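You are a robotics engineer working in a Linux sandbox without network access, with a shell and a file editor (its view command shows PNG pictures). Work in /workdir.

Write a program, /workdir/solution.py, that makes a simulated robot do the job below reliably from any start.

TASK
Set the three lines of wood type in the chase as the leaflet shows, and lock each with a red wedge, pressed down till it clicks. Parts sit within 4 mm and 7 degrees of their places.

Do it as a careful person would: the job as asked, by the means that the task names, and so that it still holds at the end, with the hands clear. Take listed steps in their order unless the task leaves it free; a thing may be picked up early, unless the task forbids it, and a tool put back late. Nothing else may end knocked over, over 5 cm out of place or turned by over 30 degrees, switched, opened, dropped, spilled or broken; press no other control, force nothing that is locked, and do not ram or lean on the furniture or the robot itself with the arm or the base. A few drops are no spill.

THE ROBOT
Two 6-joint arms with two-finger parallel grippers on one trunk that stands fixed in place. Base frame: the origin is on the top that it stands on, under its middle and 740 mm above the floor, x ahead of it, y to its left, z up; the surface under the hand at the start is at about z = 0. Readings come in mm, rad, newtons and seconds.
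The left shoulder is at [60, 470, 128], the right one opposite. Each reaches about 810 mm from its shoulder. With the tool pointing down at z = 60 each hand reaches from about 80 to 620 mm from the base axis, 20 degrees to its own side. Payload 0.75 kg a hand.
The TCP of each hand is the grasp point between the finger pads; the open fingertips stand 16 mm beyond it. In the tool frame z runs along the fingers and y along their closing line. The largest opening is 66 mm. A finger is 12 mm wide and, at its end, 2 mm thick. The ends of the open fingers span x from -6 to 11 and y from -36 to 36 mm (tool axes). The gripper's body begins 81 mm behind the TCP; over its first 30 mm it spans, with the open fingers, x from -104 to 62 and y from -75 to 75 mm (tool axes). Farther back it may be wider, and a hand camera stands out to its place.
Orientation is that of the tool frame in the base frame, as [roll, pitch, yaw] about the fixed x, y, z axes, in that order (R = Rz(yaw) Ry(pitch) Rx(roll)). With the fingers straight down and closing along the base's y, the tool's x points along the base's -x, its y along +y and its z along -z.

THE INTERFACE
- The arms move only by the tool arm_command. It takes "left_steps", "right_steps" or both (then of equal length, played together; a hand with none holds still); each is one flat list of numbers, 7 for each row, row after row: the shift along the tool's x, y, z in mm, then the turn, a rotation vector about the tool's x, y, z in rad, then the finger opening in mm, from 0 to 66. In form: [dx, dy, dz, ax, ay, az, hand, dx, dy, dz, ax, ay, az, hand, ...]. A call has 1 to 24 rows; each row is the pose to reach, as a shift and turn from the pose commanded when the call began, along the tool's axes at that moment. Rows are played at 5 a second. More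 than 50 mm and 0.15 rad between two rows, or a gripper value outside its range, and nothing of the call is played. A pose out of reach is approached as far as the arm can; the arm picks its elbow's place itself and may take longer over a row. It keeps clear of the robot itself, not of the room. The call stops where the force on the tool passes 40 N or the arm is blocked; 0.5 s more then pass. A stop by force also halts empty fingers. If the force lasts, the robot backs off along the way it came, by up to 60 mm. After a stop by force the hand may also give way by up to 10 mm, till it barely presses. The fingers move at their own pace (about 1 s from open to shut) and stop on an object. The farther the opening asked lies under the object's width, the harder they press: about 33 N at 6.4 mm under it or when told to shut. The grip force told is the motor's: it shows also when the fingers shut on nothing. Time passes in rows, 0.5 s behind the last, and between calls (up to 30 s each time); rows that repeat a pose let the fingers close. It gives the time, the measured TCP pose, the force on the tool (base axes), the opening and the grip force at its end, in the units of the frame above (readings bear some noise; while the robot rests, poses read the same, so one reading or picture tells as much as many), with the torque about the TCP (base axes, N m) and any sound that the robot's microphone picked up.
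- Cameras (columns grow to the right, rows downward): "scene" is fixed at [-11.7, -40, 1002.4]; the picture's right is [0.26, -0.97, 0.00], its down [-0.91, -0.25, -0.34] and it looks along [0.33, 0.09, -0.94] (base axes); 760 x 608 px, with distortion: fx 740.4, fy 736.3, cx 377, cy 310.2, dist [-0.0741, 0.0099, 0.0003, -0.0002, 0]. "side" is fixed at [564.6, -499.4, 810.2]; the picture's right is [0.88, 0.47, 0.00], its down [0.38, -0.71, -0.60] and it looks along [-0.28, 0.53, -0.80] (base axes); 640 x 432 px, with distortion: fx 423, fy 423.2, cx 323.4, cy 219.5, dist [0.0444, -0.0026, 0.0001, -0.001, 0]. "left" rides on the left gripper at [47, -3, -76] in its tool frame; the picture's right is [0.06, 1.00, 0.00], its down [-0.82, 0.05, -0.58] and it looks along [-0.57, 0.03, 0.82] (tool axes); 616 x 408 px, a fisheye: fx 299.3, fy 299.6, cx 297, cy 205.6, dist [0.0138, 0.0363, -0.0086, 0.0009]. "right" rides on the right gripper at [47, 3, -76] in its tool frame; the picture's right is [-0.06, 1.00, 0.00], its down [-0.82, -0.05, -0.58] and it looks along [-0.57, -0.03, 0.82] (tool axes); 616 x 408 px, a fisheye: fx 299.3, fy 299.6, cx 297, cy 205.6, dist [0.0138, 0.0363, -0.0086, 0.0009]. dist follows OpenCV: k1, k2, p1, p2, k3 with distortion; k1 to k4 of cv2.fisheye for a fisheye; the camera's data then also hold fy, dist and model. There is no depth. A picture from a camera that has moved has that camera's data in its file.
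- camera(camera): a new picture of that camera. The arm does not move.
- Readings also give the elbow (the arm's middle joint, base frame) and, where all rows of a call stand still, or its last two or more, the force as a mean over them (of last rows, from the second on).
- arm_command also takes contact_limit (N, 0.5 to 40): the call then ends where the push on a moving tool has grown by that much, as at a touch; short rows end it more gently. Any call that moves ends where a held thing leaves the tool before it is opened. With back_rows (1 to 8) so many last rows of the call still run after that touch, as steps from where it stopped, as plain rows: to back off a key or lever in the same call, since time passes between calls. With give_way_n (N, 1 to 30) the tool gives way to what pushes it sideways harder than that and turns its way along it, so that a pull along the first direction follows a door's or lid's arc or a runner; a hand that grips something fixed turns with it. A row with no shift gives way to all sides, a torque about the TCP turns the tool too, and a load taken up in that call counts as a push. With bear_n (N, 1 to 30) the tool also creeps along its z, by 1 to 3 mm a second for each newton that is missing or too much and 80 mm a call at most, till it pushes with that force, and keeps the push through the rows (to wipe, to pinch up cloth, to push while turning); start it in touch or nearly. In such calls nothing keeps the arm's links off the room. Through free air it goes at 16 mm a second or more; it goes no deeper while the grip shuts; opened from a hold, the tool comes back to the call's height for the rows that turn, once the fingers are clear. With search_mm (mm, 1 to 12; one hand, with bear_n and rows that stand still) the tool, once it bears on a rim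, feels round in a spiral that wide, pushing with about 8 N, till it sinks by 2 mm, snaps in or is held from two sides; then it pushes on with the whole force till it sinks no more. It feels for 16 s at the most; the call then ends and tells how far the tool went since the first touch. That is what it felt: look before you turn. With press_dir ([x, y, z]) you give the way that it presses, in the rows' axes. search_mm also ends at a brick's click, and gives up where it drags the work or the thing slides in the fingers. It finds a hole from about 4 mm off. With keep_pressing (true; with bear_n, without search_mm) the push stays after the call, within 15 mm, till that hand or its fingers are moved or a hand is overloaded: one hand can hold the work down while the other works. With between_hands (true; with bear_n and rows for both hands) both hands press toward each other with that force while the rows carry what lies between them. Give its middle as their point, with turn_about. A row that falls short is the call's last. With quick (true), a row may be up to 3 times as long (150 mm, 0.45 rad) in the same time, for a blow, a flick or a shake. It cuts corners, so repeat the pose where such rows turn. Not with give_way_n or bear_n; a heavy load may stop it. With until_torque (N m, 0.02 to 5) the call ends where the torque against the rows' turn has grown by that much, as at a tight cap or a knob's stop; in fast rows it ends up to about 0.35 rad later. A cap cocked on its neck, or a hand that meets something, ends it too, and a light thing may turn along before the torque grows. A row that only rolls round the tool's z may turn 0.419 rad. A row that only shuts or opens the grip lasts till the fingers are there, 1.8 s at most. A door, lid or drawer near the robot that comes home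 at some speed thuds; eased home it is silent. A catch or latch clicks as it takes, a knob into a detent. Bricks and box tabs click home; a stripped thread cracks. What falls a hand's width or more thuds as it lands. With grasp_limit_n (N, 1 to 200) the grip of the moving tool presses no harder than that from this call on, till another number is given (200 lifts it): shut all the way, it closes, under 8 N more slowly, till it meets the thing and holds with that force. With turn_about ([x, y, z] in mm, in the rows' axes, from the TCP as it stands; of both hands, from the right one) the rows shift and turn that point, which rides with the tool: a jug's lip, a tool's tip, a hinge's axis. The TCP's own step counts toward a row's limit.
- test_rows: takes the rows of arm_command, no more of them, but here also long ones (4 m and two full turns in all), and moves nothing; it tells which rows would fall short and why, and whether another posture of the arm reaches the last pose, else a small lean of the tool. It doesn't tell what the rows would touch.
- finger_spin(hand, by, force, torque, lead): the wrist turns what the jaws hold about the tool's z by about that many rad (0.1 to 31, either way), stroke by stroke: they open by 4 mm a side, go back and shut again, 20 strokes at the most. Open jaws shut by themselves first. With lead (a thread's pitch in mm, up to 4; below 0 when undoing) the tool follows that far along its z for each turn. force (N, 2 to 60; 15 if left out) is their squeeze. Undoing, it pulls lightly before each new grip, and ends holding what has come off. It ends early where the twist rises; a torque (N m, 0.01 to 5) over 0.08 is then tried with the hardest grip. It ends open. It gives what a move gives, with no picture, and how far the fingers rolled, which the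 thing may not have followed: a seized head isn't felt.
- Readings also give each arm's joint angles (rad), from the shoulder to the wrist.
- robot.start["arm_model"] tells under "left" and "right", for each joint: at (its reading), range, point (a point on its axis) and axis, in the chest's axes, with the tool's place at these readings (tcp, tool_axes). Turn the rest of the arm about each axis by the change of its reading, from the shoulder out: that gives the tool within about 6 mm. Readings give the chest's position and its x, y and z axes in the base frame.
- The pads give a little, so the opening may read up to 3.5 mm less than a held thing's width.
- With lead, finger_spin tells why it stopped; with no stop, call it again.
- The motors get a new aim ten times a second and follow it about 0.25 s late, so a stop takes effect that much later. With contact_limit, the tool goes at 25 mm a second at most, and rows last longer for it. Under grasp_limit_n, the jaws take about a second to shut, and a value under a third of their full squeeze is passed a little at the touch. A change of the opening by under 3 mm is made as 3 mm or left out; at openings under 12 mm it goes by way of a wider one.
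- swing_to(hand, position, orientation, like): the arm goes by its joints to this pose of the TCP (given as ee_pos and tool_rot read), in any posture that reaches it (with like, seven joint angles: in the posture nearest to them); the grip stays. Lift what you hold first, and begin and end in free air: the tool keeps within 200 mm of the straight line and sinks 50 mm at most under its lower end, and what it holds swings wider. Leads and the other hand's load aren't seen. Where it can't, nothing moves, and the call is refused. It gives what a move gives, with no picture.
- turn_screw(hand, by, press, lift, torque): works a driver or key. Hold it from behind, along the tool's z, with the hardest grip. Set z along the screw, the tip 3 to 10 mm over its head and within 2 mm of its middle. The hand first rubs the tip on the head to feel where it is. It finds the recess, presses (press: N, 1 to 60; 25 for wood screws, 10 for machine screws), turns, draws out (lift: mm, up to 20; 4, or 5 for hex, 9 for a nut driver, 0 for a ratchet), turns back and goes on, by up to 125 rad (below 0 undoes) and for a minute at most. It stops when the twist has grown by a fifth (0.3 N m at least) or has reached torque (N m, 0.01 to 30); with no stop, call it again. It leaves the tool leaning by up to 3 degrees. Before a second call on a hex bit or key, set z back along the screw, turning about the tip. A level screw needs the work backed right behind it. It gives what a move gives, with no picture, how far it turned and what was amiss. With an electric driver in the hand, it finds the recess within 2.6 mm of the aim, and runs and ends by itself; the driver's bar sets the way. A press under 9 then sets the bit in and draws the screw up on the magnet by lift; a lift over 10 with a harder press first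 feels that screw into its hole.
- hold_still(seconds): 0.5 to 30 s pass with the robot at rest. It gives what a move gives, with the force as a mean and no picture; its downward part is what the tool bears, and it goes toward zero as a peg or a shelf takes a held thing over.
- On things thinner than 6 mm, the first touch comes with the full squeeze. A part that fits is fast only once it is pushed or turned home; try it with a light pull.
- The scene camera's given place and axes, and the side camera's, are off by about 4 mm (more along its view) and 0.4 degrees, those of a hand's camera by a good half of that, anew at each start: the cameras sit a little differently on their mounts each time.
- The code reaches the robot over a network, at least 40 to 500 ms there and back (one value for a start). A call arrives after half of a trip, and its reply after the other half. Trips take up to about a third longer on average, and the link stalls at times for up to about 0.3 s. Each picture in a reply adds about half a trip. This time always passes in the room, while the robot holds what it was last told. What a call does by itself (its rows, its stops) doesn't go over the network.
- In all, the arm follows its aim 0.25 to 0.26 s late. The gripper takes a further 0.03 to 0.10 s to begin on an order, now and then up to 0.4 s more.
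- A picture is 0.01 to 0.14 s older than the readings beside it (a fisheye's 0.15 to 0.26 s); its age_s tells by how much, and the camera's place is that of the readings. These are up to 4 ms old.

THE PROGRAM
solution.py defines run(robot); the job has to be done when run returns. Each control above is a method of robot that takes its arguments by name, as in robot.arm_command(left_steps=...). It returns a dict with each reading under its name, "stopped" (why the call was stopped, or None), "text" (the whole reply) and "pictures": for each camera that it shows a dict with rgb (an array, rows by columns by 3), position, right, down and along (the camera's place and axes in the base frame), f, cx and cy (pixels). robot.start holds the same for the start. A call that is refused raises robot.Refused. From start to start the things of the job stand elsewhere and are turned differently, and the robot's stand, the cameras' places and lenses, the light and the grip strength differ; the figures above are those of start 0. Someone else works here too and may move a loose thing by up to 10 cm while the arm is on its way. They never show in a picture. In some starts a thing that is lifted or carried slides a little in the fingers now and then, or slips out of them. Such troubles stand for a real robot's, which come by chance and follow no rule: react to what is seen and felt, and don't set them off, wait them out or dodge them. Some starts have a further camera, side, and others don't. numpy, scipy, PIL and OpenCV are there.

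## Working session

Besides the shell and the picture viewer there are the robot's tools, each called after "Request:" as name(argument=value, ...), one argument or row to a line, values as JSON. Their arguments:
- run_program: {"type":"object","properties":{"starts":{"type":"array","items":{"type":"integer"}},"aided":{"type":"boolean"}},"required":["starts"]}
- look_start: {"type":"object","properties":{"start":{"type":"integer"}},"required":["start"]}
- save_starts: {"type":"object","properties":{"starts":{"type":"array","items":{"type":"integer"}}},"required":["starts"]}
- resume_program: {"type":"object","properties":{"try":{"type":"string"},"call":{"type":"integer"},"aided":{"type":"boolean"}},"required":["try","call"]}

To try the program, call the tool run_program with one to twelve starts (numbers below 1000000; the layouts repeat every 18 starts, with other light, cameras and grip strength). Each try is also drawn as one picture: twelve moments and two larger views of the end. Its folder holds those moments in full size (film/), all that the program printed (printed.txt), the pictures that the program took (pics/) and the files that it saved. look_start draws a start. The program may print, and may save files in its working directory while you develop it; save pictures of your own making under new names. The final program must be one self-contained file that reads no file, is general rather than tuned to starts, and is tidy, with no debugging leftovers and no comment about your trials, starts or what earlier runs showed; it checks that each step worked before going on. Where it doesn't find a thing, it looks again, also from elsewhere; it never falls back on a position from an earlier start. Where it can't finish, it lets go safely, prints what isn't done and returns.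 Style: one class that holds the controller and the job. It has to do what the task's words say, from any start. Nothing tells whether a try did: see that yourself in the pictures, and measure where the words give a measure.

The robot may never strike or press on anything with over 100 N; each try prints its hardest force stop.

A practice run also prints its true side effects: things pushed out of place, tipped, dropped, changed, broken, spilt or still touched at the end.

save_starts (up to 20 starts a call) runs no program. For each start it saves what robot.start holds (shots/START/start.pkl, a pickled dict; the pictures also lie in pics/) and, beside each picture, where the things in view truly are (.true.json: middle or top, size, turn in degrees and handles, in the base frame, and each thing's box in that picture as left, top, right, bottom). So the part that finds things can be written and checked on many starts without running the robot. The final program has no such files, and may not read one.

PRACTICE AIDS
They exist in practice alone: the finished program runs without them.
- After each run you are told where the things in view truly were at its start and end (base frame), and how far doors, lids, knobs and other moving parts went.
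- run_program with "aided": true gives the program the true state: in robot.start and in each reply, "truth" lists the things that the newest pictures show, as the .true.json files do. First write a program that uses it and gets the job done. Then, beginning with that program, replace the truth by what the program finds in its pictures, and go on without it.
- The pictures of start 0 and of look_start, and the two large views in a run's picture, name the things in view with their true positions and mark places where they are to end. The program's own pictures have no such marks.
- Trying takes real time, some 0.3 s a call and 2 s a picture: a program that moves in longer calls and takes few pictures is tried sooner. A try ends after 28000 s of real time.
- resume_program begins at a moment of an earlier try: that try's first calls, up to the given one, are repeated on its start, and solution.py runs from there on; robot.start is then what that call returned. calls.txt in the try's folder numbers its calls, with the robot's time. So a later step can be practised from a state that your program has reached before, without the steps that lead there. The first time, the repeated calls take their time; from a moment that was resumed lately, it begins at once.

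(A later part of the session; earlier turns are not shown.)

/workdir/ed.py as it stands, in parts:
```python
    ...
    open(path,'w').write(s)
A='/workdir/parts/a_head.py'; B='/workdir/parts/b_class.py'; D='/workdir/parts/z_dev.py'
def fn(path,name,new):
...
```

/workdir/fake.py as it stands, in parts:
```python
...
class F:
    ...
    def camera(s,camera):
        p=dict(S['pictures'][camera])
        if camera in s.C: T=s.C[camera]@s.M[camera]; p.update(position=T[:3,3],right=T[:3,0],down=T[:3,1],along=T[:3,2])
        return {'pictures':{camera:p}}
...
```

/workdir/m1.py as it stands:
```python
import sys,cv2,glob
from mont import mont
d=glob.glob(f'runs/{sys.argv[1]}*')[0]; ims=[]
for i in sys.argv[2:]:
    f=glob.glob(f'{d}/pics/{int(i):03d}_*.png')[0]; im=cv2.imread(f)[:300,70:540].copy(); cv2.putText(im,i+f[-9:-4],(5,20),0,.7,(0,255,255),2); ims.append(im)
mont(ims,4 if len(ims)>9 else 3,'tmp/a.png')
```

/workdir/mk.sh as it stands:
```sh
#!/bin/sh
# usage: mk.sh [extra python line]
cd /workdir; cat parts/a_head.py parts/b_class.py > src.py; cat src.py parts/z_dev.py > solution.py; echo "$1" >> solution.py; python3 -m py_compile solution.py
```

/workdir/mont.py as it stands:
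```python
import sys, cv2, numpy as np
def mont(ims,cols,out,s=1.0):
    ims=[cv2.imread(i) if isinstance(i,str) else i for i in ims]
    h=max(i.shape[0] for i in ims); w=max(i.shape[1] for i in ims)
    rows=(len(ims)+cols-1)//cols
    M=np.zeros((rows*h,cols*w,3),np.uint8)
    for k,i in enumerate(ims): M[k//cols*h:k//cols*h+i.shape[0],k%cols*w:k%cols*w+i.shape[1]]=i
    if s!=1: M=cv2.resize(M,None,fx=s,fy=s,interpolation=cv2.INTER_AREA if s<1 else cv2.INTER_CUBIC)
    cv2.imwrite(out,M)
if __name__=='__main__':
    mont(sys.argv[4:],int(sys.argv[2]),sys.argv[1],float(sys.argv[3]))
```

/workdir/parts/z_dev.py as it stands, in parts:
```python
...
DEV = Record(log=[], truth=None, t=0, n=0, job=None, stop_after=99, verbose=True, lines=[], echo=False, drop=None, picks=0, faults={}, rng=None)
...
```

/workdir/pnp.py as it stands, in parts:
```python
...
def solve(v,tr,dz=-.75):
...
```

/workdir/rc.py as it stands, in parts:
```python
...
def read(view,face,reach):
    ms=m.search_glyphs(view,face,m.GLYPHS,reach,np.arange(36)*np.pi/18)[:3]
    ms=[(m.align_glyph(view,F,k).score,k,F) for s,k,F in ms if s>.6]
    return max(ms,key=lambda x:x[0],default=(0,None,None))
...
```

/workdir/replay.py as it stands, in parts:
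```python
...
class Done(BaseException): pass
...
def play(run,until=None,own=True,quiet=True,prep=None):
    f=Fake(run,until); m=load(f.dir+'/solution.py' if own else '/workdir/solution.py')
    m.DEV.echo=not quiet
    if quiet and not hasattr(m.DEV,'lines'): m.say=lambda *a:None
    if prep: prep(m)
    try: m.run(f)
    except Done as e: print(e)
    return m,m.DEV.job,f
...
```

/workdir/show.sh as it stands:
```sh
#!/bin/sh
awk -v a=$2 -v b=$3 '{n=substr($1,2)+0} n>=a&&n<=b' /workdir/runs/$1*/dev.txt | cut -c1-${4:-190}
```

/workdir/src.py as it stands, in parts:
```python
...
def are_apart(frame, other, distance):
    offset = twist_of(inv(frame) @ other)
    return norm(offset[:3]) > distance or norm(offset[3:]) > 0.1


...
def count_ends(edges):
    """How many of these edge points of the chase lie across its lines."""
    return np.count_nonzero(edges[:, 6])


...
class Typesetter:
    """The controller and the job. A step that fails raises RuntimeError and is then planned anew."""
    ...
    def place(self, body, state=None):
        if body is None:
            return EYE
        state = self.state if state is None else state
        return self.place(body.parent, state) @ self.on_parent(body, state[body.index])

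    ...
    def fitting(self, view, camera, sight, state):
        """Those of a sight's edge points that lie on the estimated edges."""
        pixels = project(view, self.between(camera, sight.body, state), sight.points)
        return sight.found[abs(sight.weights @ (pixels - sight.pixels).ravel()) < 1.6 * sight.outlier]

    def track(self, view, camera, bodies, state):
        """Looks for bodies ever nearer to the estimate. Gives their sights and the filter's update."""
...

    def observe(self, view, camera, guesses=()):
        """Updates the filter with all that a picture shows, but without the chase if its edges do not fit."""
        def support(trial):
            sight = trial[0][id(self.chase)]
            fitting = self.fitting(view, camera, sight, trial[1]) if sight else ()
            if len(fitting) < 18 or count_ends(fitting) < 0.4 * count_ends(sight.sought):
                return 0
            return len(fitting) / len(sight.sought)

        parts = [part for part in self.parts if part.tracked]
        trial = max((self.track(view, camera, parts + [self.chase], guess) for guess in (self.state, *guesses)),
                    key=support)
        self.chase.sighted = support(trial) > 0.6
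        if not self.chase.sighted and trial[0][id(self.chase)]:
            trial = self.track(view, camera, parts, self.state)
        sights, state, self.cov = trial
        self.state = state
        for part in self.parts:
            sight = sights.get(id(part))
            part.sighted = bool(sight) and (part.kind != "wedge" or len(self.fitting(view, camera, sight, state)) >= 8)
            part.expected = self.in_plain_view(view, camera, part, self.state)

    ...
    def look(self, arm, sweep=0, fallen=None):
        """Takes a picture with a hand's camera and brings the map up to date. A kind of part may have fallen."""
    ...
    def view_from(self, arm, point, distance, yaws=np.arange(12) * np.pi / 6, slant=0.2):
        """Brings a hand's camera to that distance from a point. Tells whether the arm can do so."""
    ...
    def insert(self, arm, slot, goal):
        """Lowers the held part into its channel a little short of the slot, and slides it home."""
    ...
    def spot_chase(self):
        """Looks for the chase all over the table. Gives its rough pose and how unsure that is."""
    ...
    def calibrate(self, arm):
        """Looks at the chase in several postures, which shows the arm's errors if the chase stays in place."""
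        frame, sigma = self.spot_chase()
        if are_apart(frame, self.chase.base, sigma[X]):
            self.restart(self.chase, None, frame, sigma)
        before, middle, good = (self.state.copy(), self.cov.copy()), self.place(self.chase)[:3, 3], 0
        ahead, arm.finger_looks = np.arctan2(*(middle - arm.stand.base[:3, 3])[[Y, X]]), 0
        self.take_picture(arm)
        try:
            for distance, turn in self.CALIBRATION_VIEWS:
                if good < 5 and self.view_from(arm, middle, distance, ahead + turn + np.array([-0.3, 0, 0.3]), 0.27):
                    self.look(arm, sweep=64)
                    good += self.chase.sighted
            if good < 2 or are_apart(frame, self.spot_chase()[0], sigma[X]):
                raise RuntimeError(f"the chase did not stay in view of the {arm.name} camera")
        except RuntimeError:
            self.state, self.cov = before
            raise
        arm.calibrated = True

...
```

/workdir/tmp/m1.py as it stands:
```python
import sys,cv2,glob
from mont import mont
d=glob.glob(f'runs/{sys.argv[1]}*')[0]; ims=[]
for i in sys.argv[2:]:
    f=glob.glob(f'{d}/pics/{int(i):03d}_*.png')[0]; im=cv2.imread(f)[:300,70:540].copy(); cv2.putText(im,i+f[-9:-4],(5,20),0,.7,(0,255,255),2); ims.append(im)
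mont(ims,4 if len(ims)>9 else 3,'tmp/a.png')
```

Request:
run_program(
  starts=[73110],
  aided=true,
)

```text
start 73110: the program ran to its end; ended at 2802 s after 985 calls; force stops 1, the hardest at 48 N; side effects: none; picture: runs/028_start73110/film.png
truly, at the start (base frame, mm): type chase middle [351.0, 47.0, 7.0], turned 85.0 degrees; letter t block middle [461.0, -209.0, 18.0], turned -84.0 degrees; letter e block middle [332.0, 282.0, 18.0], turned 100.0 degrees; letter a block middle [294.0, -180.0, 18.0], turned -12.0 degrees; letter r block middle [364.0, 381.0, 18.0], turned -82.0 degrees; leaf ornament middle [288.0, 379.0, 18.0], turned -5.0 degrees; flower ornament middle [406.0, -204.0, 18.0], turned -26.0 degrees; letter g block middle [375.0, 255.0, 18.0], turned 5.0 degrees; letter l block middle [281.0, 265.0, 18.0], turned -90.0 degrees; letter u block middle [340.0, -201.0, 18.0], turned 108.0 degrees; letter e block middle [265.0, -128.0, 18.0], turned 57.0 degrees; letter c block middle [450.0, -318.0, 18.0], turned -161.0 degrees; letter r block middle [288.0, -241.0, 18.0], turned 11.0 degrees; letter e block middle [434.0, 319.0, 18.0], turned 41.0 degrees; letter a block middle [434.0, 240.0, 18.0], turned -71.0 degrees; letter t block middle [305.0, 204.0, 18.0], turned 118.0 degrees
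truly, at the end (base frame, mm): type chase middle [350.0, 48.0, 7.0], turned 85.0 degrees; letter t block middle [461.0, -209.0, 18.0], turned -84.0 degrees; letter e block middle [305.0, 94.0, 17.0], turned 85.0 degrees; letter a block middle [237.0, 94.0, 12.0], turned -86.0 degrees; letter r block middle [302.0, 49.0, 17.0], turned 85.0 degrees; leaf ornament middle [298.0, 13.0, 17.0], turned 85.0 degrees; flower ornament middle [355.0, 100.0, 17.0], turned 85.0 degrees; letter g block middle [352.0, 67.0, 17.0], turned 85.0 degrees; letter l block middle [350.0, 46.0, 17.0], turned 85.0 degrees; letter u block middle [348.0, 23.0, 17.0], turned 85.0 degrees; letter e block middle [265.0, -128.0, 18.0], turned 57.0 degrees; letter c block middle [405.0, 107.0, 17.0], turned 85.0 degrees; letter r block middle [403.0, 85.0, 17.0], turned 85.0 degrees; letter e block middle [346.0, 0.0, 17.0], turned 85.0 degrees; letter a block middle [303.0, 72.0, 17.0], turned 85.0 degrees; letter t block middle [307.0, 116.0, 17.0], turned 85.0 degrees
Stopped: no A was found
Not done: the A of line 3.
Not done: the T of line 3.
Not done: the E of line 3.
Not done: the wedge of line 1.
Not done: the wedge of line 2.
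Not done: the wedge of line 3.
[985 2802s] END done 13 cpu 609 troubles 31
```

```bash
cd /workdir; grep -E "XX|FILL|!!|lost|forget|parts " runs/028_start73110/dev.txt | cut -c1-150 | head -110
```

```text
[36 84s]    forget T [ 457. -214.   15.]
[38 89s]    forget E [ 324. -323.   14.]
[42 99s]    forget wedge [ 250. -302.   15.]
[42 99s]    forget R [ 273. -237.   14.]
[42 99s]    forget A [ 285. -176.   17.]
[79 196s] parts A C E E E E F G L P P R R T T U U flower flower leaf wedge wedge wedge wedge leaflet 24.0
[79 196s] FILL 1 T
[79 196s]   lost [ 457. -214.   15.]
[94 225s] FILL 1 E
[94 225s]   lost [ 324. -323.   14.]
[109 252s] FILL 1 A
[109 252s]   lost [ 285. -176.   17.]
[130 304s]    forget wedge [290. 339.  13.]
[130 304s] FILL 1 R
[130 304s]   lost [ 273. -237.   14.]
[134 316s]    forget flower [ 453. -241.   18.]
[134 316s]    forget U [ 387. -229.   18.]
[134 316s]    forget E [ 379. -349.   20.]
[153 360s]    forget E [ 267. -120.   16.]
[153 360s] FILL 1 leaf
[170 394s] FILL 2 flower
[170 394s]   lost [ 453. -241.   18.]
[175 410s]    forget U [ 337. -200.   18.]
[175 410s]    forget flower [ 406. -208.   12.]
[175 410s]    XX pick the flower is not where it was
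[175 410s]   lost [ 406. -208.   12.]
[181 426s]    forget C [ 478. -362.   21.]
[185 430s]    XX pick the hand did not come over the flower
[187 435s]    forget flower [ 405. -270.   18.]
[187 435s]    XX pick the flower is not where it was
[187 435s]   lost [ 405. -270.   18.]
[191 450s]    XX pick the flower is not where it was
[193 457s]    forget T [ 508. -247.   15.]
[219 518s]    forget wedge [518. 134.  13.]
[219 518s]    XX advance the flower did not come to sit in its place
[224 534s]    forget flower [349. 106.  17.]
[224 534s]    XX pick the flower is not where it was
[224 534s]   lost [349. 106.  17.]
[243 580s] FILL 2 G
[262 617s] FILL 2 L
[279 656s] FILL 2 U
[279 656s]   lost [ 337. -200.   18.]
[284 670s]    XX pick the U is not where it was
[286 675s]    forget C [ 450. -317.   17.]
[286 675s]    forget E [ 357. -331.   18.]
[289 687s]    forget R [ 304. -235.    8.]
[295 695s]    XX pick the hand did not come over the U
[324 751s]    XX advance the U did not come to sit in its place
[344 790s] FILL 2 E
[344 790s]   lost [ 357. -331.   18.]
[361 823s] FILL 3 C
[361 823s]   lost [ 450. -317.   17.]
[365 837s]    XX pick the C is not where it was
[387 895s]    XX lower the right hand met something on its way down
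[398 921s]    forget T [ 463. -220.   16.]
[416 960s]    forget C [209.  51.  12.]
[416 960s]    XX pick the C is not where it was
[416 960s]   lost [209.  51.  12.]
[421 980s]    forget T [261. 122.  18.]
[431 1006s]    forget wedge [525. 115.  -6.]
[431 1006s]    forget T [499.  76.  15.]
[438 1016s] FILL 3 R
[438 1016s]   lost [ 304. -235.    8.]
[448 1036s]    XX pick the hand did not come over the R
[456 1050s]    forget T [ 495. -236.   14.]
[456 1050s]    XX pick the hand did not come over the R
[465 1071s]    XX pick the hand did not come over the R
[468 1084s]    forget R [ 283. -240.   15.]
[468 1084s]    XX pick the R is not where it was
[468 1084s]   lost [ 283. -240.   15.]
[472 1100s]    XX pick the R is not where it was
[488 1144s]    XX lower the right hand met something on its way down
[504 1182s]    forget E [ 277. -129.   12.]
[520 1213s] FILL 3 E
[520 1213s]   lost [ 277. -129.   12.]
[524 1226s]    forget E [ 355. -323.   14.]
[524 1226s]    forget E [ 334. -317.   16.]
[524 1226s]    XX pick the E is not where it was
[524 1226s]   lost [ 334. -317.   16.]
[526 1232s]    forget A [ 301. -181.   17.]
[546 1287s]    XX lower the right hand met something on its way down
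[559 1317s]    forget wedge [ 268. -300.   17.]
[570 1353s]    forget E [201.   2.  12.]
[570 1353s]    XX pick the E is not where it was
[570 1353s]   lost [201.   2.  12.]
[590 1408s] FILL 3 A
[590 1408s]   lost [ 301. -181.   17.]
[594 1421s]    forget A [ 250. -172.   20.]
[594 1421s]    forget A [ 250. -172.   20.]
[594 1421s]    XX pick the A is not where it was
[594 1421s]   lost [ 250. -172.   20.]
[611 1466s]    forget A [216.  51.  12.]
[611 1466s]    XX put_down the A did not stay where it was put
[611 1466s]   lost [216.  51.  12.]
[620 1499s]    XX pick the A is not where it was
[630 1541s]    forget P [ 366. -144.   16.]
[706 1816s]    forget A [211. 111.  11.]
[706 1816s]    XX pick the A is not where it was
[706 1816s]   lost [211. 111.  11.]
[763 2027s]    XX pick the A is not where it was
[787 2105s]    forget wedge [ 251. -295.   10.]
[813 2190s]    !! stopped in row 8 (left hand): the force on the tool passed its limit at 48 N (the readings are from after the stop); the commanded p
[813 2190s]    XX move the left arm was held up: stopped in row 8 (left hand): the force on the tool passed its limit at 48 N (the readings are from a
[817 2199s]    forget A [312. 338.   3.]
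[817 2199s]    XX pick the A is not where it was
[817 2199s]   lost [312. 338.   3.]
[825 2231s]    XX pick the A is not where it was
[853 2338s]    XX pick the A is not where it was
[866 2390s]    XX pick the A is not where it was
[900 2510s]    forget wedge [ 296. -325.   14.]
```

```bash
cd /workdir; ./show.sh 028 0 80 200 | grep -v travel; ./show.sh 028 79 79 900 | grep map; grep -h calibrated runs/019*/dev.txt | cut -c1-150 | head -8
```

```text
[9 17s]     look r chase  miss: dtool [11.8 -8.4  1.5  4.7  0.7  1. ] 
[11 22s]     look r chase  miss: dtool [ 0.5  0.4  0.9 -0.3  1.3  0. ] 
[14 29s]     look r chase  miss: dtool [-47.4  11.6  -9.7   2.4  -0.9   0.4] 
[17 38s]     look r chase  miss: dtool [-17.3  13.7  -0.2  -1.6   0.8  -0.7] 
[19 44s]     look r chase  miss: dtool [17.  10.8 -1.2 -1.7  1.6 -0. ] 
[22 50s] calibrated right fingers 4 mount [-3.6 -1.3  3. ] off [  6.8  70.8 -54.3 -85.3  13.1 164.6]
[24 56s]     look r  wRAEEP miss: dtool [ 0.1 -0.2 -1.8 -0.2 -0.2  0. ] 
[26 61s]     look r  wRAEEPfU miss: dtool [ 2.6 -0.1 -1.2  0.2  0.2  0.1] 
[28 66s]     look r chase PfUT miss:E dtool [-7.3  0.2 -0.5 -0.2 -0.6 -0.4] 
[30 71s]     look r chase fTC miss: dtool [ 2.1 -2.4  0.5  0.3  0.6 -1.1] 
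[32 75s]     look r   miss:T dtool [-0. -0.  0. -0.  0. -0.] 
[34 79s]     look r  TC miss: dtool [-0.  -0.  -0.1 -0.   0.   0. ] 
[36 84s]    forget T [ 457. -214.   15.]
[36 84s]     look r  TCf miss: dtool [ 0.2  0.   0.1 -0.1  0.  -0. ] 
[38 89s]    forget E [ 324. -323.   14.]
[38 89s]     look r  CfUPE miss:f dtool [ 0.1  0.1 -0.2 -0.   0.2 -0.1] 
[40 94s]     look r  UEwR miss:wRAU dtool [ 1.   1.6 -1.2 -0.4 -0.  -0.2] 
[42 99s]    forget wedge [ 250. -302.   15.]
[42 99s]    forget R [ 273. -237.   14.]
[42 99s]    forget A [ 285. -176.   17.]
[42 99s]     look r  w miss:E dtool [ 0. -0.  0.  0.  0.  0.] 
[47 110s]     look l chase  miss: dtool [23.7 -0.2  0.5  0.5 -0.9  8.3] 
[49 115s]     look l chase  miss:E dtool [ 1.4 -1.5  3.2  0.5  0.5  0.1] 
[51 121s]     look l chase  miss: dtool [-0.7  0.   0.1  0.1  1.2 -0.2] 
[54 129s]     look l chase  miss:E dtool [-0.4 -1.8  0.3  0.1 -0.2  0.1] 
[56 135s]     look l chase  miss: dtool [-1.1 -0.2  0.5 -0.1  0.   0. ] 
[59 146s] calibrated left fingers 4 mount [-0.8  0.2 -0.6] off [-29.5 -47.7  46.4   0.  -40.8  94.4]
[61 151s]     look l chase L miss: dtool [ 0.5  8.7 -1.7 -0.3 -0.1 -0.4] 
[63 155s]     look l chase LwT miss: dtool [-3.2 -0.9 -0.2  0.1 -0.3  0. ] 
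[65 160s]     look l chase LwTwEGF miss: dtool [-2.1 -1.3 -0.9  0.  -0.1  0. ] 
[67 166s]     look l chase LwEGF miss: dtool [ 0.4 -0.8 -0.4 -0.  -0.   0.2] 
[69 171s]     look l  wGFAE miss: dtool [ 1.4 -0.1 -0.1  0.2  0.1 -0.4] 
[71 176s]     look l   miss: dtool [ 0.  0.  0. -0. -0. -0.] 
[73 181s]     look l chase wAE miss: dtool [-10.9   1.   -2.6  -0.1  -0.5  -0.2] 
[75 186s]     look l chase LTEFER miss:w dtool [-1.9  2.6 -1.6  0.2  0.6  0. ] 
[77 191s]     look l  wEGFERl miss: dtool [ 0.1  1.  -0.1 -0.   0.2 -0.2] 
[79 196s]     look l  LwEGFRl miss: dtool [-0.   0.2 -0.1  0.   0.1 -0. ] 
[79 196s] map E@[ 301. -140.   17.]2 P@[ 410. -148.   11.]3 flower@[ 452. -205.   15.]3 U@[ 385. -207.   17.]2 T@[ 560. -236.   15.]2 C@[ 540. -355.   21.]3 flower@[ 504. -237.   18.]2 U@[ 437. -231. 
[79 196s] parts A C E E E E F G L P P R R T T U U flower flower leaf wedge wedge wedge wedge leaflet 24.0
[79 196s] FILL 1 T
[79 196s]   lost [ 457. -214.   15.]
[79 196s]   pick left T [291. 216.  17.] up 1.0 lean 0
[79 196s] map E@[ 301. -140.   17.]2 P@[ 410. -148.   11.]3 flower@[ 452. -205.   15.]3 U@[ 385. -207.   17.]2 T@[ 560. -236.   15.]2 C@[ 540. -355.   21.]3 flower@[ 504. -237.   18.]2 U@[ 437. -231.   18.]2 P@[ 465. -173.   15.]1 E@[ 439. -351.   20.]2 wedge@[ 365. -329.   25.]1 R@[ 382. -268.   17.]1 wedge@[ 370. -354.   16.]1 L[-0.   0.9 -0.5 -0.4]6L wedge@[293. 327.  13.]4 T[ 0.3  0.5 -0.5  0.6]3L wedge@[469. 200.  14.]4 E[-0.2  0.9 -0.6  0.8]5L G[ 0.1  1.1 -0.5  2.5]5L F@[359. 323.  16.]6L A[ 0.6  1.5 -0.7  0.2]2L E[ 0.5  1.9 -0.4  0.1]4L R[-0.1  1.9 -0.5  0.8]3L leaf[-0.3  1.8  1.3  0.2]2
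[20 48s] calibrated right fingers 4 mount [ 0.2 -0.5  3.3] off [  2.5   2.    0.2 -16.3  25.  -20.9]
[60 150s] calibrated left fingers 4 mount [ 0.2  1.3 -3.1] off [-20.9  -2.3  -2.7  33.1 -53.8  42.9]
[20 44s] calibrated right fingers 4 mount [ 0.4 -1.7 -2.5] off [ 32.6  -0.1  -8.4 -37.6 -40.2  16.3]
[57 126s] calibrated left fingers 4 mount [-0.5 -0.2  5.6] off [ -0.2  -6.9  11.2  -4.8 -19.7  25.6]
[20 45s] calibrated right fingers 4 mount [-0.1  3.3  4.1] off [  5.4  -6.1  -1.4 -25.3  -9.9 -10.6]
[57 132s] calibrated left fingers 4 mount [ 2.4 -0.6  1.6] off [ 12.   -5.6   6.5 -55.5 -28.9   4.9]
[20 44s] calibrated right fingers 4 mount [ 0.9  0.8 -2. ] off [  1.9  -5.7  -2.   35.5 -42.8  -9.9]
[57 131s] calibrated left fingers 4 mount [ 0.4 -0.7 -0.5] off [13.9  7.9 -1.2 -5.9 21.4 26. ]
```

```bash
cd /workdir; ls runs/028_start73110/pics | grep png | head -22 | tr '\n' ' '; sed -i 's/\[:300,70:540\].copy()/[:,:].copy(); im=cv2.resize(im,None,fx=.75,fy=.75,interpolation=cv2.INTER_AREA)/' m1.py; python3 m1.py 028 $(ls runs/028_start73110/pics | grep '_right.png' | sort -n | sed -n 2,9p | cut -d_ -f1)
```

```text
000_left.png 000_right.png 000_scene.png 000_side.png 004_scene.png 005_scene.png 006_scene.png 007_right.png 011_right.png 014_right.png 018_right.png 022_right.png 025_right.png 029_scene.png 031_right.png 034_right.png 037_right.png 040_right.png 043_right.png 046_right.png 048_right.png 051_right.png 
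```

View /workdir/tmp/a.png

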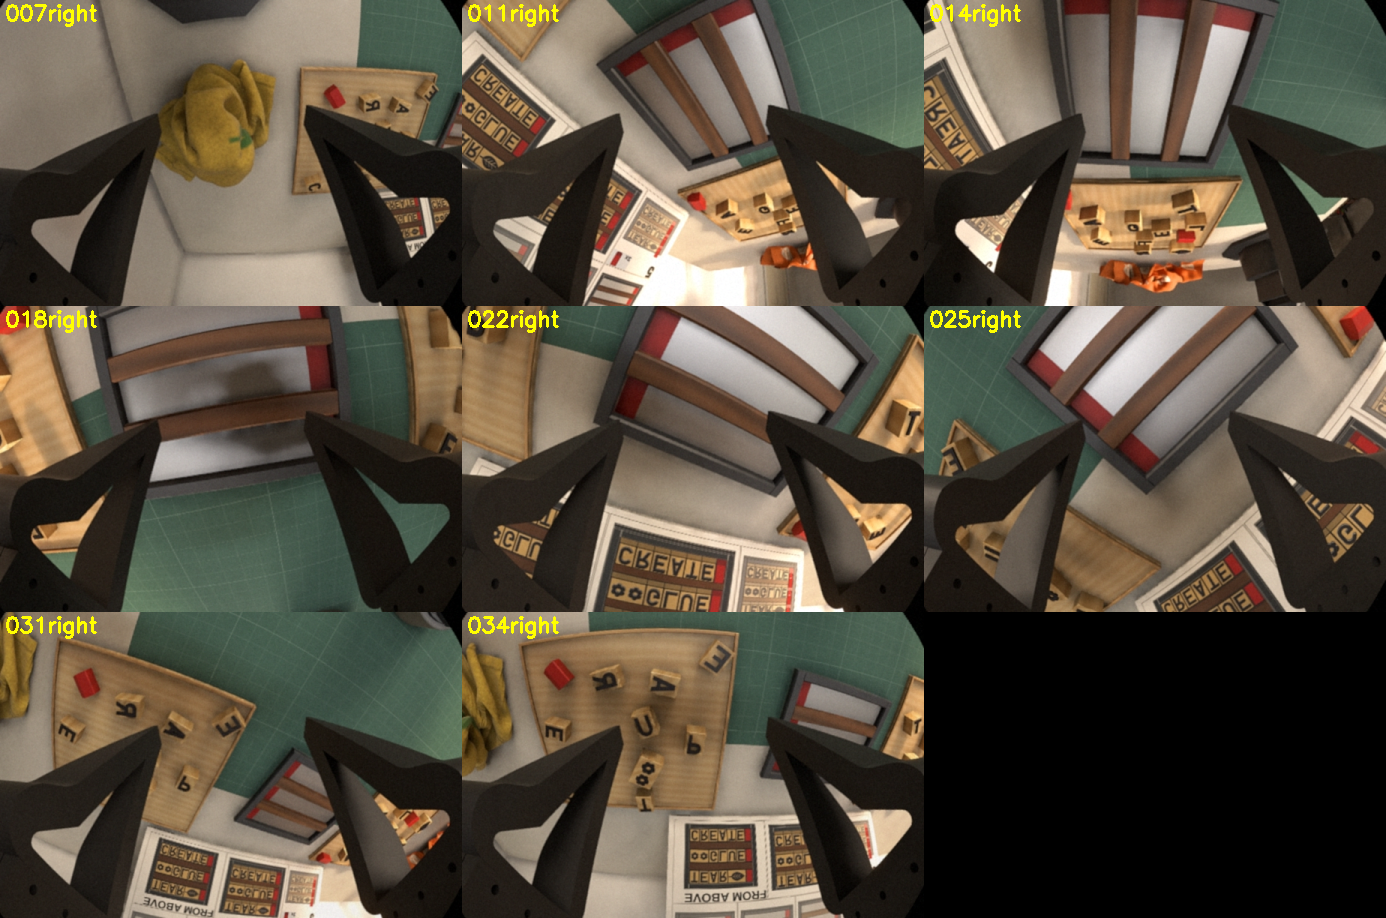

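```bash
cd /workdir; cat > tmp/cal1.py <<'EOF'
import sys,glob,numpy as np
sys.path.insert(0,'/workdir')
from replay import *
def prep(m):
    T=m.Typesetter; obs=T.observe
    def observe(s,view,camera,guesses=()):
        guesses=list(guesses)
        if guesses:
            out=[]
            for g in (s.state,*guesses):
                sights,st,cov=s.track(view,camera,[p for p in s.parts if p.tracked]+[s.chase],g)
                sight=sights[id(s.chase)]; fit=s.fitting(view,camera,sight,st) if sight else ()
                d=st-s.state; sur=d@np.linalg.solve(s.cov+1e-12*np.eye(len(d)),d)
                ok=len(fit)>=18 and m.count_ends(fit)>=0.4*m.count_ends(sight.sought)
                out.append('%s%3d/%3d=%.2f s%5.0f'%(' ' if ok else 'x',len(fit),len(sight.sought) if sight else 0,len(fit)/len(sight.sought) if sight else 0,sur))
            print(run,m.DEV.n,' | '.join(out))
        return obs(s,view,camera,guesses)
    T.observe=observe
    T.survey=lambda s,*a: (_ for _ in ()).throw(Done('')) if all(a.calibrated for a in s.arms) or ONE else sv(s,*a)
    global sv
ONE=False
for run in sys.argv[1:]:
    def p(m):
        global sv
        sv=m.Typesetter.survey; prep(m)
    play(run,prep=p)
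EOF
python3 tmp/cal1.py 028 2>&1 | grep -v '^$'; ls -d runs/0{14,15,16,17,18,19,20,21,24,25}* | wc -l
```

```text
028 9 x132/213=0.62 s    7 |  198/224=0.88 s    4 |  142/245=0.58 s   17 |  113/190=0.59 s    7
028 11  204/204=1.00 s    2 |  204/204=1.00 s    2 |   34/182=0.19 s  494 | x 51/204=0.25 s  255
028 14  131/163=0.80 s    1 |  131/163=0.80 s    1 |  108/124=0.87 s  430 |   83/202=0.41 s  441
028 17 x101/175=0.58 s   88 |  170/175=0.97 s  171 | x 54/202=0.27 s  918 |   63/126=0.50 s 1031
028 19 x102/165=0.62 s  121 |  173/175=0.99 s  379 | x 32/192=0.17 s 1150 | x 11/122=0.09 s  916
028 47 x 81/230=0.35 s   52 |  218/234=0.93 s   16 |  130/218=0.60 s   57 |   97/209=0.46 s   38
028 49  192/194=0.99 s   10 |  192/194=0.99 s   10 |   65/217=0.30 s  574 | x 57/157=0.36 s  764
028 51  168/178=0.94 s    2 |  168/178=0.94 s    2 |  119/193=0.62 s  884 |   93/160=0.58 s  885
028 54  169/182=0.93 s    3 |  169/182=0.93 s    3 |   64/192=0.33 s 1144 |   34/171=0.20 s  591
028 56  168/188=0.89 s    2 |  168/188=0.89 s    2 |   45/156=0.29 s 1242 |   59/199=0.30 s   29
59
```

```bash
cd /workdir; cat > tmp/cal2.py <<'EOF'
import sys,glob,numpy as np,pickle
sys.path.insert(0,'/workdir')
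from replay import *
rows=[]
def prep(m):
    T=m.Typesetter; obs=T.observe
    def observe(s,view,camera,guesses=()):
        st0,P=s.state.copy(),s.cov.copy(); g=bool(guesses)
        idx=np.setdiff1d(np.arange(len(st0)),np.concatenate([p.index for p in s.parts]+[[]]).astype(int))
        idx=np.concatenate([s.chase.index]+[b.index for a in s.arms for b in (a.stand,a.links,a.tool.parent,a.tool,a.camera)])
        obs(s,view,camera,guesses)
        d=(s.state-st0)[idx]; sur=d@np.linalg.solve(P[np.ix_(idx,idx)]+1e-12*np.eye(len(d)),d)
        rows.append((run,m.DEV.n,g,s.chase.sighted,sur))
    T.observe=observe
until=int(sys.argv[1])
for run in sys.argv[2:]:
    rows.clear()
    try:
        import io,contextlib
        with contextlib.redirect_stdout(io.StringIO()): play(run,until=until or None,prep=prep)
    except Exception as e: print(run,'ERR',e); continue
    a=[r for r in rows if r[2]]; b=sorted((r for r in rows if not r[2]),key=lambda r:-r[4])
    print(run,'sweep max %.0f unsighted %d/%d'%(max([r[4] for r in a]+[0]),sum(not r[3] for r in a),len(a)),'| other n',len(b),' '.join('%d%s:%.0f'%(r[1],'c'*r[3],r[4]) for r in b[:4]),flush=True)
EOF
R=$(ls -d runs/0{15,16,18,19}* | xargs -n1 basename); echo $R | tr ' ' '\n' > tmp/rl.txt; (OMP_NUM_THREADS=1 python3 tmp/cal2.py 62 $(awk 'NR%2' tmp/rl.txt) > tmp/c1.txt 2>&1 &  OMP_NUM_THREADS=1 python3 tmp/cal2.py 62 $(awk 'NR%2==0' tmp/rl.txt) > tmp/c2.txt 2>&1; wait); cat tmp/c1.txt tmp/c2.txt | sort | cut -c1-110
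```

```text
                                                                                                              
                                                                                                              
                                                                                                              
                                                                                                              
    print(run,'sweep max %.0f unsighted %d/%d'%(max([r[4] for r in a]+[0]),sum(not r[3] for r in a),len(a)),'|
    print(run,'sweep max %.0f unsighted %d/%d'%(max([r[4] for r in a]+[0]),sum(not r[3] for r in a),len(a)),'|
    print(run,'sweep max %.0f unsighted %d/%d'%(max([r[4] for r in a]+[0]),sum(not r[3] for r in a),len(a)),'|
    print(run,'sweep max %.0f unsighted %d/%d'%(max([r[4] for r in a]+[0]),sum(not r[3] for r in a),len(a)),'|
  File "/workdir/tmp/cal2.py", line 23, in <genexpr>
  File "/workdir/tmp/cal2.py", line 23, in <genexpr>
  File "/workdir/tmp/cal2.py", line 23, in <module>
  File "/workdir/tmp/cal2.py", line 23, in <module>
015_start117 sweep max 0 unsighted 0/0 | other n 0 
015_start121 sweep max 0 unsighted 0/0 | other n 0 
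015_start122 sweep max 0 unsighted 0/0 | other n 0 
015_start123 sweep max 0 unsighted 0/0 | other n 0 
015_start124 sweep max 0 unsighted 0/0 | other n 0 
015_start125 sweep max 0 unsighted 0/0 | other n 0 
015_start126 sweep max 0 unsighted 0/0 | other n 0 
015_start127 sweep max 0 unsighted 0/0 | other n 0 
015_start130 sweep max 0 unsighted 0/0 | other n 0 
015_start131 sweep max 0 unsighted 0/0 | other n 0 
Traceback (most recent call last):
Traceback (most recent call last):
TypeError: can't multiply sequence by non-int of type 'numpy.bool'
TypeError: can't multiply sequence by non-int of type 'numpy.bool'
```

```bash
cd /workdir; sed -i 's/g,s.chase.sighted,sur/g,bool(s.chase.sighted),sur/' tmp/cal2.py; ls -d runs/0{16,17,18,19,20,21,24,25}* | xargs -n1 basename > tmp/rl.txt; (OMP_NUM_THREADS=1 python3 tmp/cal2.py 62 $(awk 'NR%2' tmp/rl.txt) > tmp/c1.txt 2>&1 &  OMP_NUM_THREADS=1 python3 tmp/cal2.py 62 $(awk 'NR%2==0' tmp/rl.txt) > tmp/c2.txt 2>&1; wait); cat tmp/c1.txt tmp/c2.txt | sort | sed 's/_start/ /; s/sweep max//; s/unsighted//; s/other n//' | cut -c1-80
```

```text
016 128  3  0/10 |  17 52c:5 18c:3 20c:2 54c:1
016 129  1  0/10 |  15 55c:16 61c:4 18c:3 32c:3
016 140  16  0/10 |  15 55c:5 18c:5 57c:3 59c:3
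016 142  2  0/10 |  16 19c:12 53c:5 21c:4 55c:2
016 144  1  0/10 |  16 58c:4 23c:3 56c:2 19c:2
016 149  44  4/12 |  12 61c:5 36:1 28:1 42:1
017 128  3  0/10 |  13 21c:11 23c:9 58c:4 25c:3
017 129  1  0/10 |  10 34c:3 38c:2 36c:2 22c:1
017 149  7  0/10 |  11 62c:17 21c:5 23c:1 35c:1
018 150  8  0/10 |  11 28c:3 26c:2 38:1 24c:1
018 151  7  0/10 |  11 62c:7 28c:2 22c:2 38c:1
018 152  2  0/10 |  12 60c:3 40c:1 26c:1 38c:1
018 153  2  0/10 |  12 22c:5 24c:3 26c:3 59c:3
018 154  3  0/10 |  11 23c:11 27c:4 62c:4 35:4
018 155  9  0/10 |  12 60c:4 27c:2 25c:2 21c:2
018 156  5  0/10 |  11 62c:9 24c:5 26c:3 36:2
018 157  3  0/10 |  12 59c:20 61c:13 24c:6 26c:2
019 158  3  0/10 |  11 62c:4 22c:4 38c:2 24c:1
019 159  3  0/10 |  12 22c:6 59c:4 24c:4 28c:3
019 160  2  0/10 |  12 22c:3 24c:3 59c:2 61c:1
019 161  5  0/10 |  12 24c:12 22c:10 28c:4 26c:3
019 162  684  0/10 |  10 40c:21 42c:6 56:2 52:2
019 163  4  0/10 |  12 60c:7 23c:7 27c:4 35c:3
019 164  2  0/10 |  12 22c:7 59c:5 24c:2 36c:1
019 165  2  0/10 |  11 62c:15 35c:2 33c:2 37c:1
019 166  2  0/10 |  12 60c:4 25c:2 27c:1 62c:1
019 167  8  0/10 |  11 62c:15 21c:5 23c:2 27c:1
020 150  8  0/10 |  11 28c:4 26c:2 24c:1 38:1
020 151  7  0/10 |  11 62c:7 28c:2 22c:2 38c:2
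020 153  2  0/10 |  12 22c:10 24c:10 28c:4 60c:4
020 157  3  0/10 |  12 59c:20 61c:14 24c:3 26c:2
021 150  8  0/10 |  11 28c:4 26c:3 36:1 38:1
021 155  9  0/10 |  12 60c:5 25c:3 62c:2 21c:2
021 157  3  0/10 |  12 59c:21 61c:15 24c:4 22c:2
021 160  2  5/12 |  9 45c:1 49c:1 59:1 57:1
024 150  8  0/10 |  11 29c:6 27c:3 39:2 62c:1
024 157  3  0/10 |  12 60c:20 62c:13 25c:3 27c:2
024 160  2  0/10 |  11 24c:4 26c:2 61c:2 36:1
024 164  3  0/10 |  12 60c:6 23c:6 25c:2 62c:1
025 157  3  0/10 |  12 60c:22 62c:15 25c:3 27c:2
025 158  11  0/10 |  10 39c:12 23c:4 25c:2 35:1
025 160  2  0/10 |  12 23c:4 25c:2 60c:2 35:2
025 164  3  0/10 |  12 23c:7 60c:5 25c:2 62c:1
```

```bash
cd /workdir; python3 tmp/cal1.py 019_start162 2>&1 | grep -v '^$' | cut -c14-; ./show.sh 019_start162 0 60 130 | grep -E "XX|calibrated|look r chase  miss"; (OMP_NUM_THREADS=1 python3 tmp/cal2.py 0 019_start161 018_start152 > tmp/c1.txt 2>&1 &  OMP_NUM_THREADS=1 python3 tmp/cal2.py 0 025_start158 019_start165 > tmp/c2.txt 2>&1; wait); cat tmp/c1.txt tmp/c2.txt
```

```text
8  218/224=0.97 s    0 |  218/224=0.97 s    0 |  140/230=0.61 s   23 |  142/163=0.87 s   25
10  192/194=0.99 s    1 |  192/194=0.99 s    1 | x 88/211=0.42 s  462 | x 41/185=0.22 s  434
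12  159/174=0.91 s    1 |  159/174=0.91 s    1 |   67/156=0.43 s  543 |   37/172=0.22 s   89
15 x 41/198=0.21 s   19 |  184/185=0.99 s  684 | x 36/195=0.18 s  904 | x 18/182=0.10 s  205
18 x 23/202=0.11 s   15 |  177/181=0.98 s  514 | x 72/151=0.48 s 1113 | x 55/211=0.26 s  453
26  175/231=0.76 s    1 |  223/231=0.97 s    1 |  141/231=0.61 s   23 |  140/171=0.82 s   23
28  198/200=0.99 s    0 |  198/200=0.99 s    0 | x 65/211=0.31 s  453 | x 32/192=0.17 s  195
30  161/174=0.93 s    1 |  161/174=0.93 s    1 |   87/161=0.54 s  315 |   98/178=0.55 s  452
33  190/194=0.98 s    0 |  190/194=0.98 s    0 |  132/204=0.65 s  648 |   28/177=0.16 s   28
35  166/177=0.94 s    0 |  166/177=0.94 s    0 |   36/151=0.24 s  823 |   47/183=0.26 s   64
64  166/215=0.77 s    4 |  212/213=1.00 s    4 |  120/164=0.73 s   24 |  143/232=0.62 s   28
66  193/193=1.00 s    2 |  193/193=1.00 s    2 | x 45/172=0.26 s  654 | x 80/201=0.40 s  748
68  186/189=0.98 s    1 |  186/189=0.98 s    1 |   48/196=0.24 s  732 |   98/145=0.68 s  879
71  178/179=0.99 s    1 |  178/179=0.99 s    1 |   60/166=0.36 s  187 | x 35/204=0.17 s  690
73  162/172=0.94 s    0 |  162/172=0.94 s    0 |   49/170=0.29 s   70 | x 63/189=0.33 s  773
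[8 17s]     look r chase  miss: dtool [-4.4  9.3  1.6 -0.  -0.1  0.8] 
[10 21s]     look r chase  miss: dtool [ 0.4 -0.   0.4 -0.1  0.3  0.1] 
[12 27s]     look r chase  miss: dtool [ 0.7 -0.8 -0.6 -0.  -0.6 -0.4] 
[15 35s]     look r chase  miss: dtool [ -7.8 -32.4  -0.5   0.2  -0.2   1.2] 
[18 43s]     look r chase  miss: dtool [-31.   -2.3  -6.    1.3  -1.    1.1] 
[21 50s]    XX calibrate the chase did not stay in view of the right camera
[26 59s]     look r chase  miss: dtool [-4.8 12.2  2.9  0.1  0.1  2.1] 
[28 64s]     look r chase  miss: dtool [ 0.1 -0.2 -0.4 -0.   0.2  0.1] 
[30 70s]     look r chase  miss: dtool [ 1.1 -0.4  0.2 -0.4 -0.4 -0.2] 
[33 79s]     look r chase  miss: dtool [ 0.4 -0.2 -0.2  0.1 -0.1  0.2] 
[35 84s]     look r chase  miss: dtool [ 0.3  0.3 -0.2 -0.   0.  -0. ] 
[38 92s] calibrated right fingers 4 mount [ 4.6 -0.5  2.3] off [12.9  0.4  3.7 -1.3  0.9 16.9]
019_start161 sweep max 5 unsighted 0/11 | other n 122 24c:12 448c:11 22c:10 73c:5
018_start152 sweep max 2 unsighted 0/10 | other n 117 514c:7 498c:4 367c:4 519c:3
025_start158 sweep max 11 unsighted 0/10 | other n 124 39c:12 120:11 423c:9 83c:8
019_start165 sweep max 2 unsighted 0/10 | other n 128 62c:15 124c:10 66c:6 386c:5
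```

```bash
cd /workdir; cp parts/b_class.py tmp/b_v8.py; cp parts/a_head.py tmp/a_v8.py; cat ed.py; cat > tmp/e44.py <<'EOF'
p='/workdir/parts/b_class.py'; s=open(p).read()
def rep(a,b):
    global s
    assert s.count(a)==1,a; s=s.replace(a,b)
rep('''    def observe(self, view, camera, guesses=()):
        """Updates the filter with all that a picture shows, but without the chase if its edges do not fit."""
''','''    def surprise(self, state):
        """How unlikely it is that the arms and the chase are as in that state: a squared Mahalanobis distance."""
        count = self.arms[-1].camera.index[-1] + 1
        change = (state - self.state)[:count]
        return change @ np.linalg.solve(self.cov[:count, :count] + 1e-12 * np.eye(count), change)

    def observe(self, view, camera, guesses=()):
        """Updates the filter with all that a picture shows, but without the chase if it fits badly or far off."""
''')
rep('''            return len(fitting) / len(sight.sought)
''','''            return len(fitting) / len(sight.sought) - max(self.surprise(trial[1]) - 15, 0) / 200
''')
rep('''        before, middle, good = (self.state.copy(), self.cov.copy()), self.place(self.chase)[:3, 3], 0
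''','''        before, middle, seen = (self.state.copy(), self.cov.copy()), self.place(self.chase)[:3, 3], []
''')
rep('''                if good < 5 and self.view_from(arm, middle, distance, ahead + turn + np.array([-0.3, 0, 0.3]), 0.27):
                    self.look(arm, sweep=64)
                    good += self.chase.sighted
            if good < 2 or are_apart(frame, self.spot_chase()[0], sigma[X]):
''','''                yaws = ahead + turn + np.array([-0.3, 0, 0.3])
                if sum(seen) < 5 and self.view_from(arm, middle, distance, yaws, 0.27):
                    self.attempt = self.attempt or (arm, self.place(arm.tool))
                    self.look(arm, sweep=64)
                    seen.append(self.chase.sighted)
            if sum(seen) < max(2, 0.6 * len(seen)) or are_apart(frame, self.spot_chase()[0], sigma[X]):
''')
open(p,'w').write(s)
EOF
python3 tmp/e44.py; ./mk.sh ""; awk 'length>120' src.py; grep -n "def persist" -A14 src.py | head -16; grep -n "def overviews" -A4 src.py
```

```text
def rep(path,*pairs):
    s=open(path).read()
    for a,b in zip(pairs[::2],pairs[1::2]):
        assert s.count(a)==1,(s.count(a),a); s=s.replace(a,b)
    open(path,'w').write(s)
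A='/workdir/parts/a_head.py'; B='/workdir/parts/b_class.py'; D='/workdir/parts/z_dev.py'
def fn(path,name,new):
    """replace a function or method by name"""
    import re
    L=open(path).read().split('\n'); i=next(k for k,l in enumerate(L) if re.match(r'\s*def %s\('%name,l)); ind=len(L[i])-len(L[i].lstrip()); j=i+1
    while j<len(L) and (not L[j].strip() or len(L[j])-len(L[j].lstrip())>ind): j+=1
    while not L[j-1].strip(): j-=1
    if L[i-1].strip().startswith('@'): i-=1
    L[i:j]=new.strip('\n').split('\n') if new.strip() else []
    if not new.strip():
        while i<len(L) and not L[i].strip(): del L[i]
    open(path,'w').write('\n'.join(L))
1846:    def persist(self, step, is_done, tries):
1847-        """Repeats a step till it is done, and remembers the poses at which it failed."""
1848-        trouble = None
1849-        for _ in range(tries):
1850-            try:
1851-                self.attempt = None
1852-                if not is_done():
1853-                    step()
1854-            except (RuntimeError, LinAlgError) as error:
1855-                trouble = error
1856-                if self.attempt:
1857-                    self.attempt[0].failed.append(self.attempt[1])
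1858-        if not is_done():
1859-            raise trouble or RuntimeError("the steps lead nowhere")
1860-
1672:    def overviews(self):
1673-        """Pictures of the table's middle from one camera after another."""
1674-        self.park_arms()
1675-        for name in ("scene", "side"):
1676-            if name in self.robot.start["pictures"]:
```

```bash
cd /workdir; cat > tmp/r1.py <<'EOF'
import sys; sys.path.insert(0,'/workdir')
from replay import *
m,j,f=play(sys.argv[1],until=int(sys.argv[2]),own=False)
print('\n'.join(l[:170] for l in m.DEV.lines if 'travel' not in l))
EOF
python3 tmp/r1.py 028 44
cp tmp/ends027.png tmp/a.png
```

```text
diverged at 17: arm_command vs camera
[9 17s]     look r chase  miss: dtool [11.8 -8.4  1.5  4.7  0.7  1. ] 
[11 22s]     look r chase  miss: dtool [ 0.5  0.4  0.9 -0.3  1.3  0. ] 
[14 29s]     look r chase  miss: dtool [-1.1  2.1  1.8  0.3 -0.2  0.2] 
[15 34s]    XX swing the right arm did not follow its path
[16 38s]    XX swing the right arm did not follow its path
```

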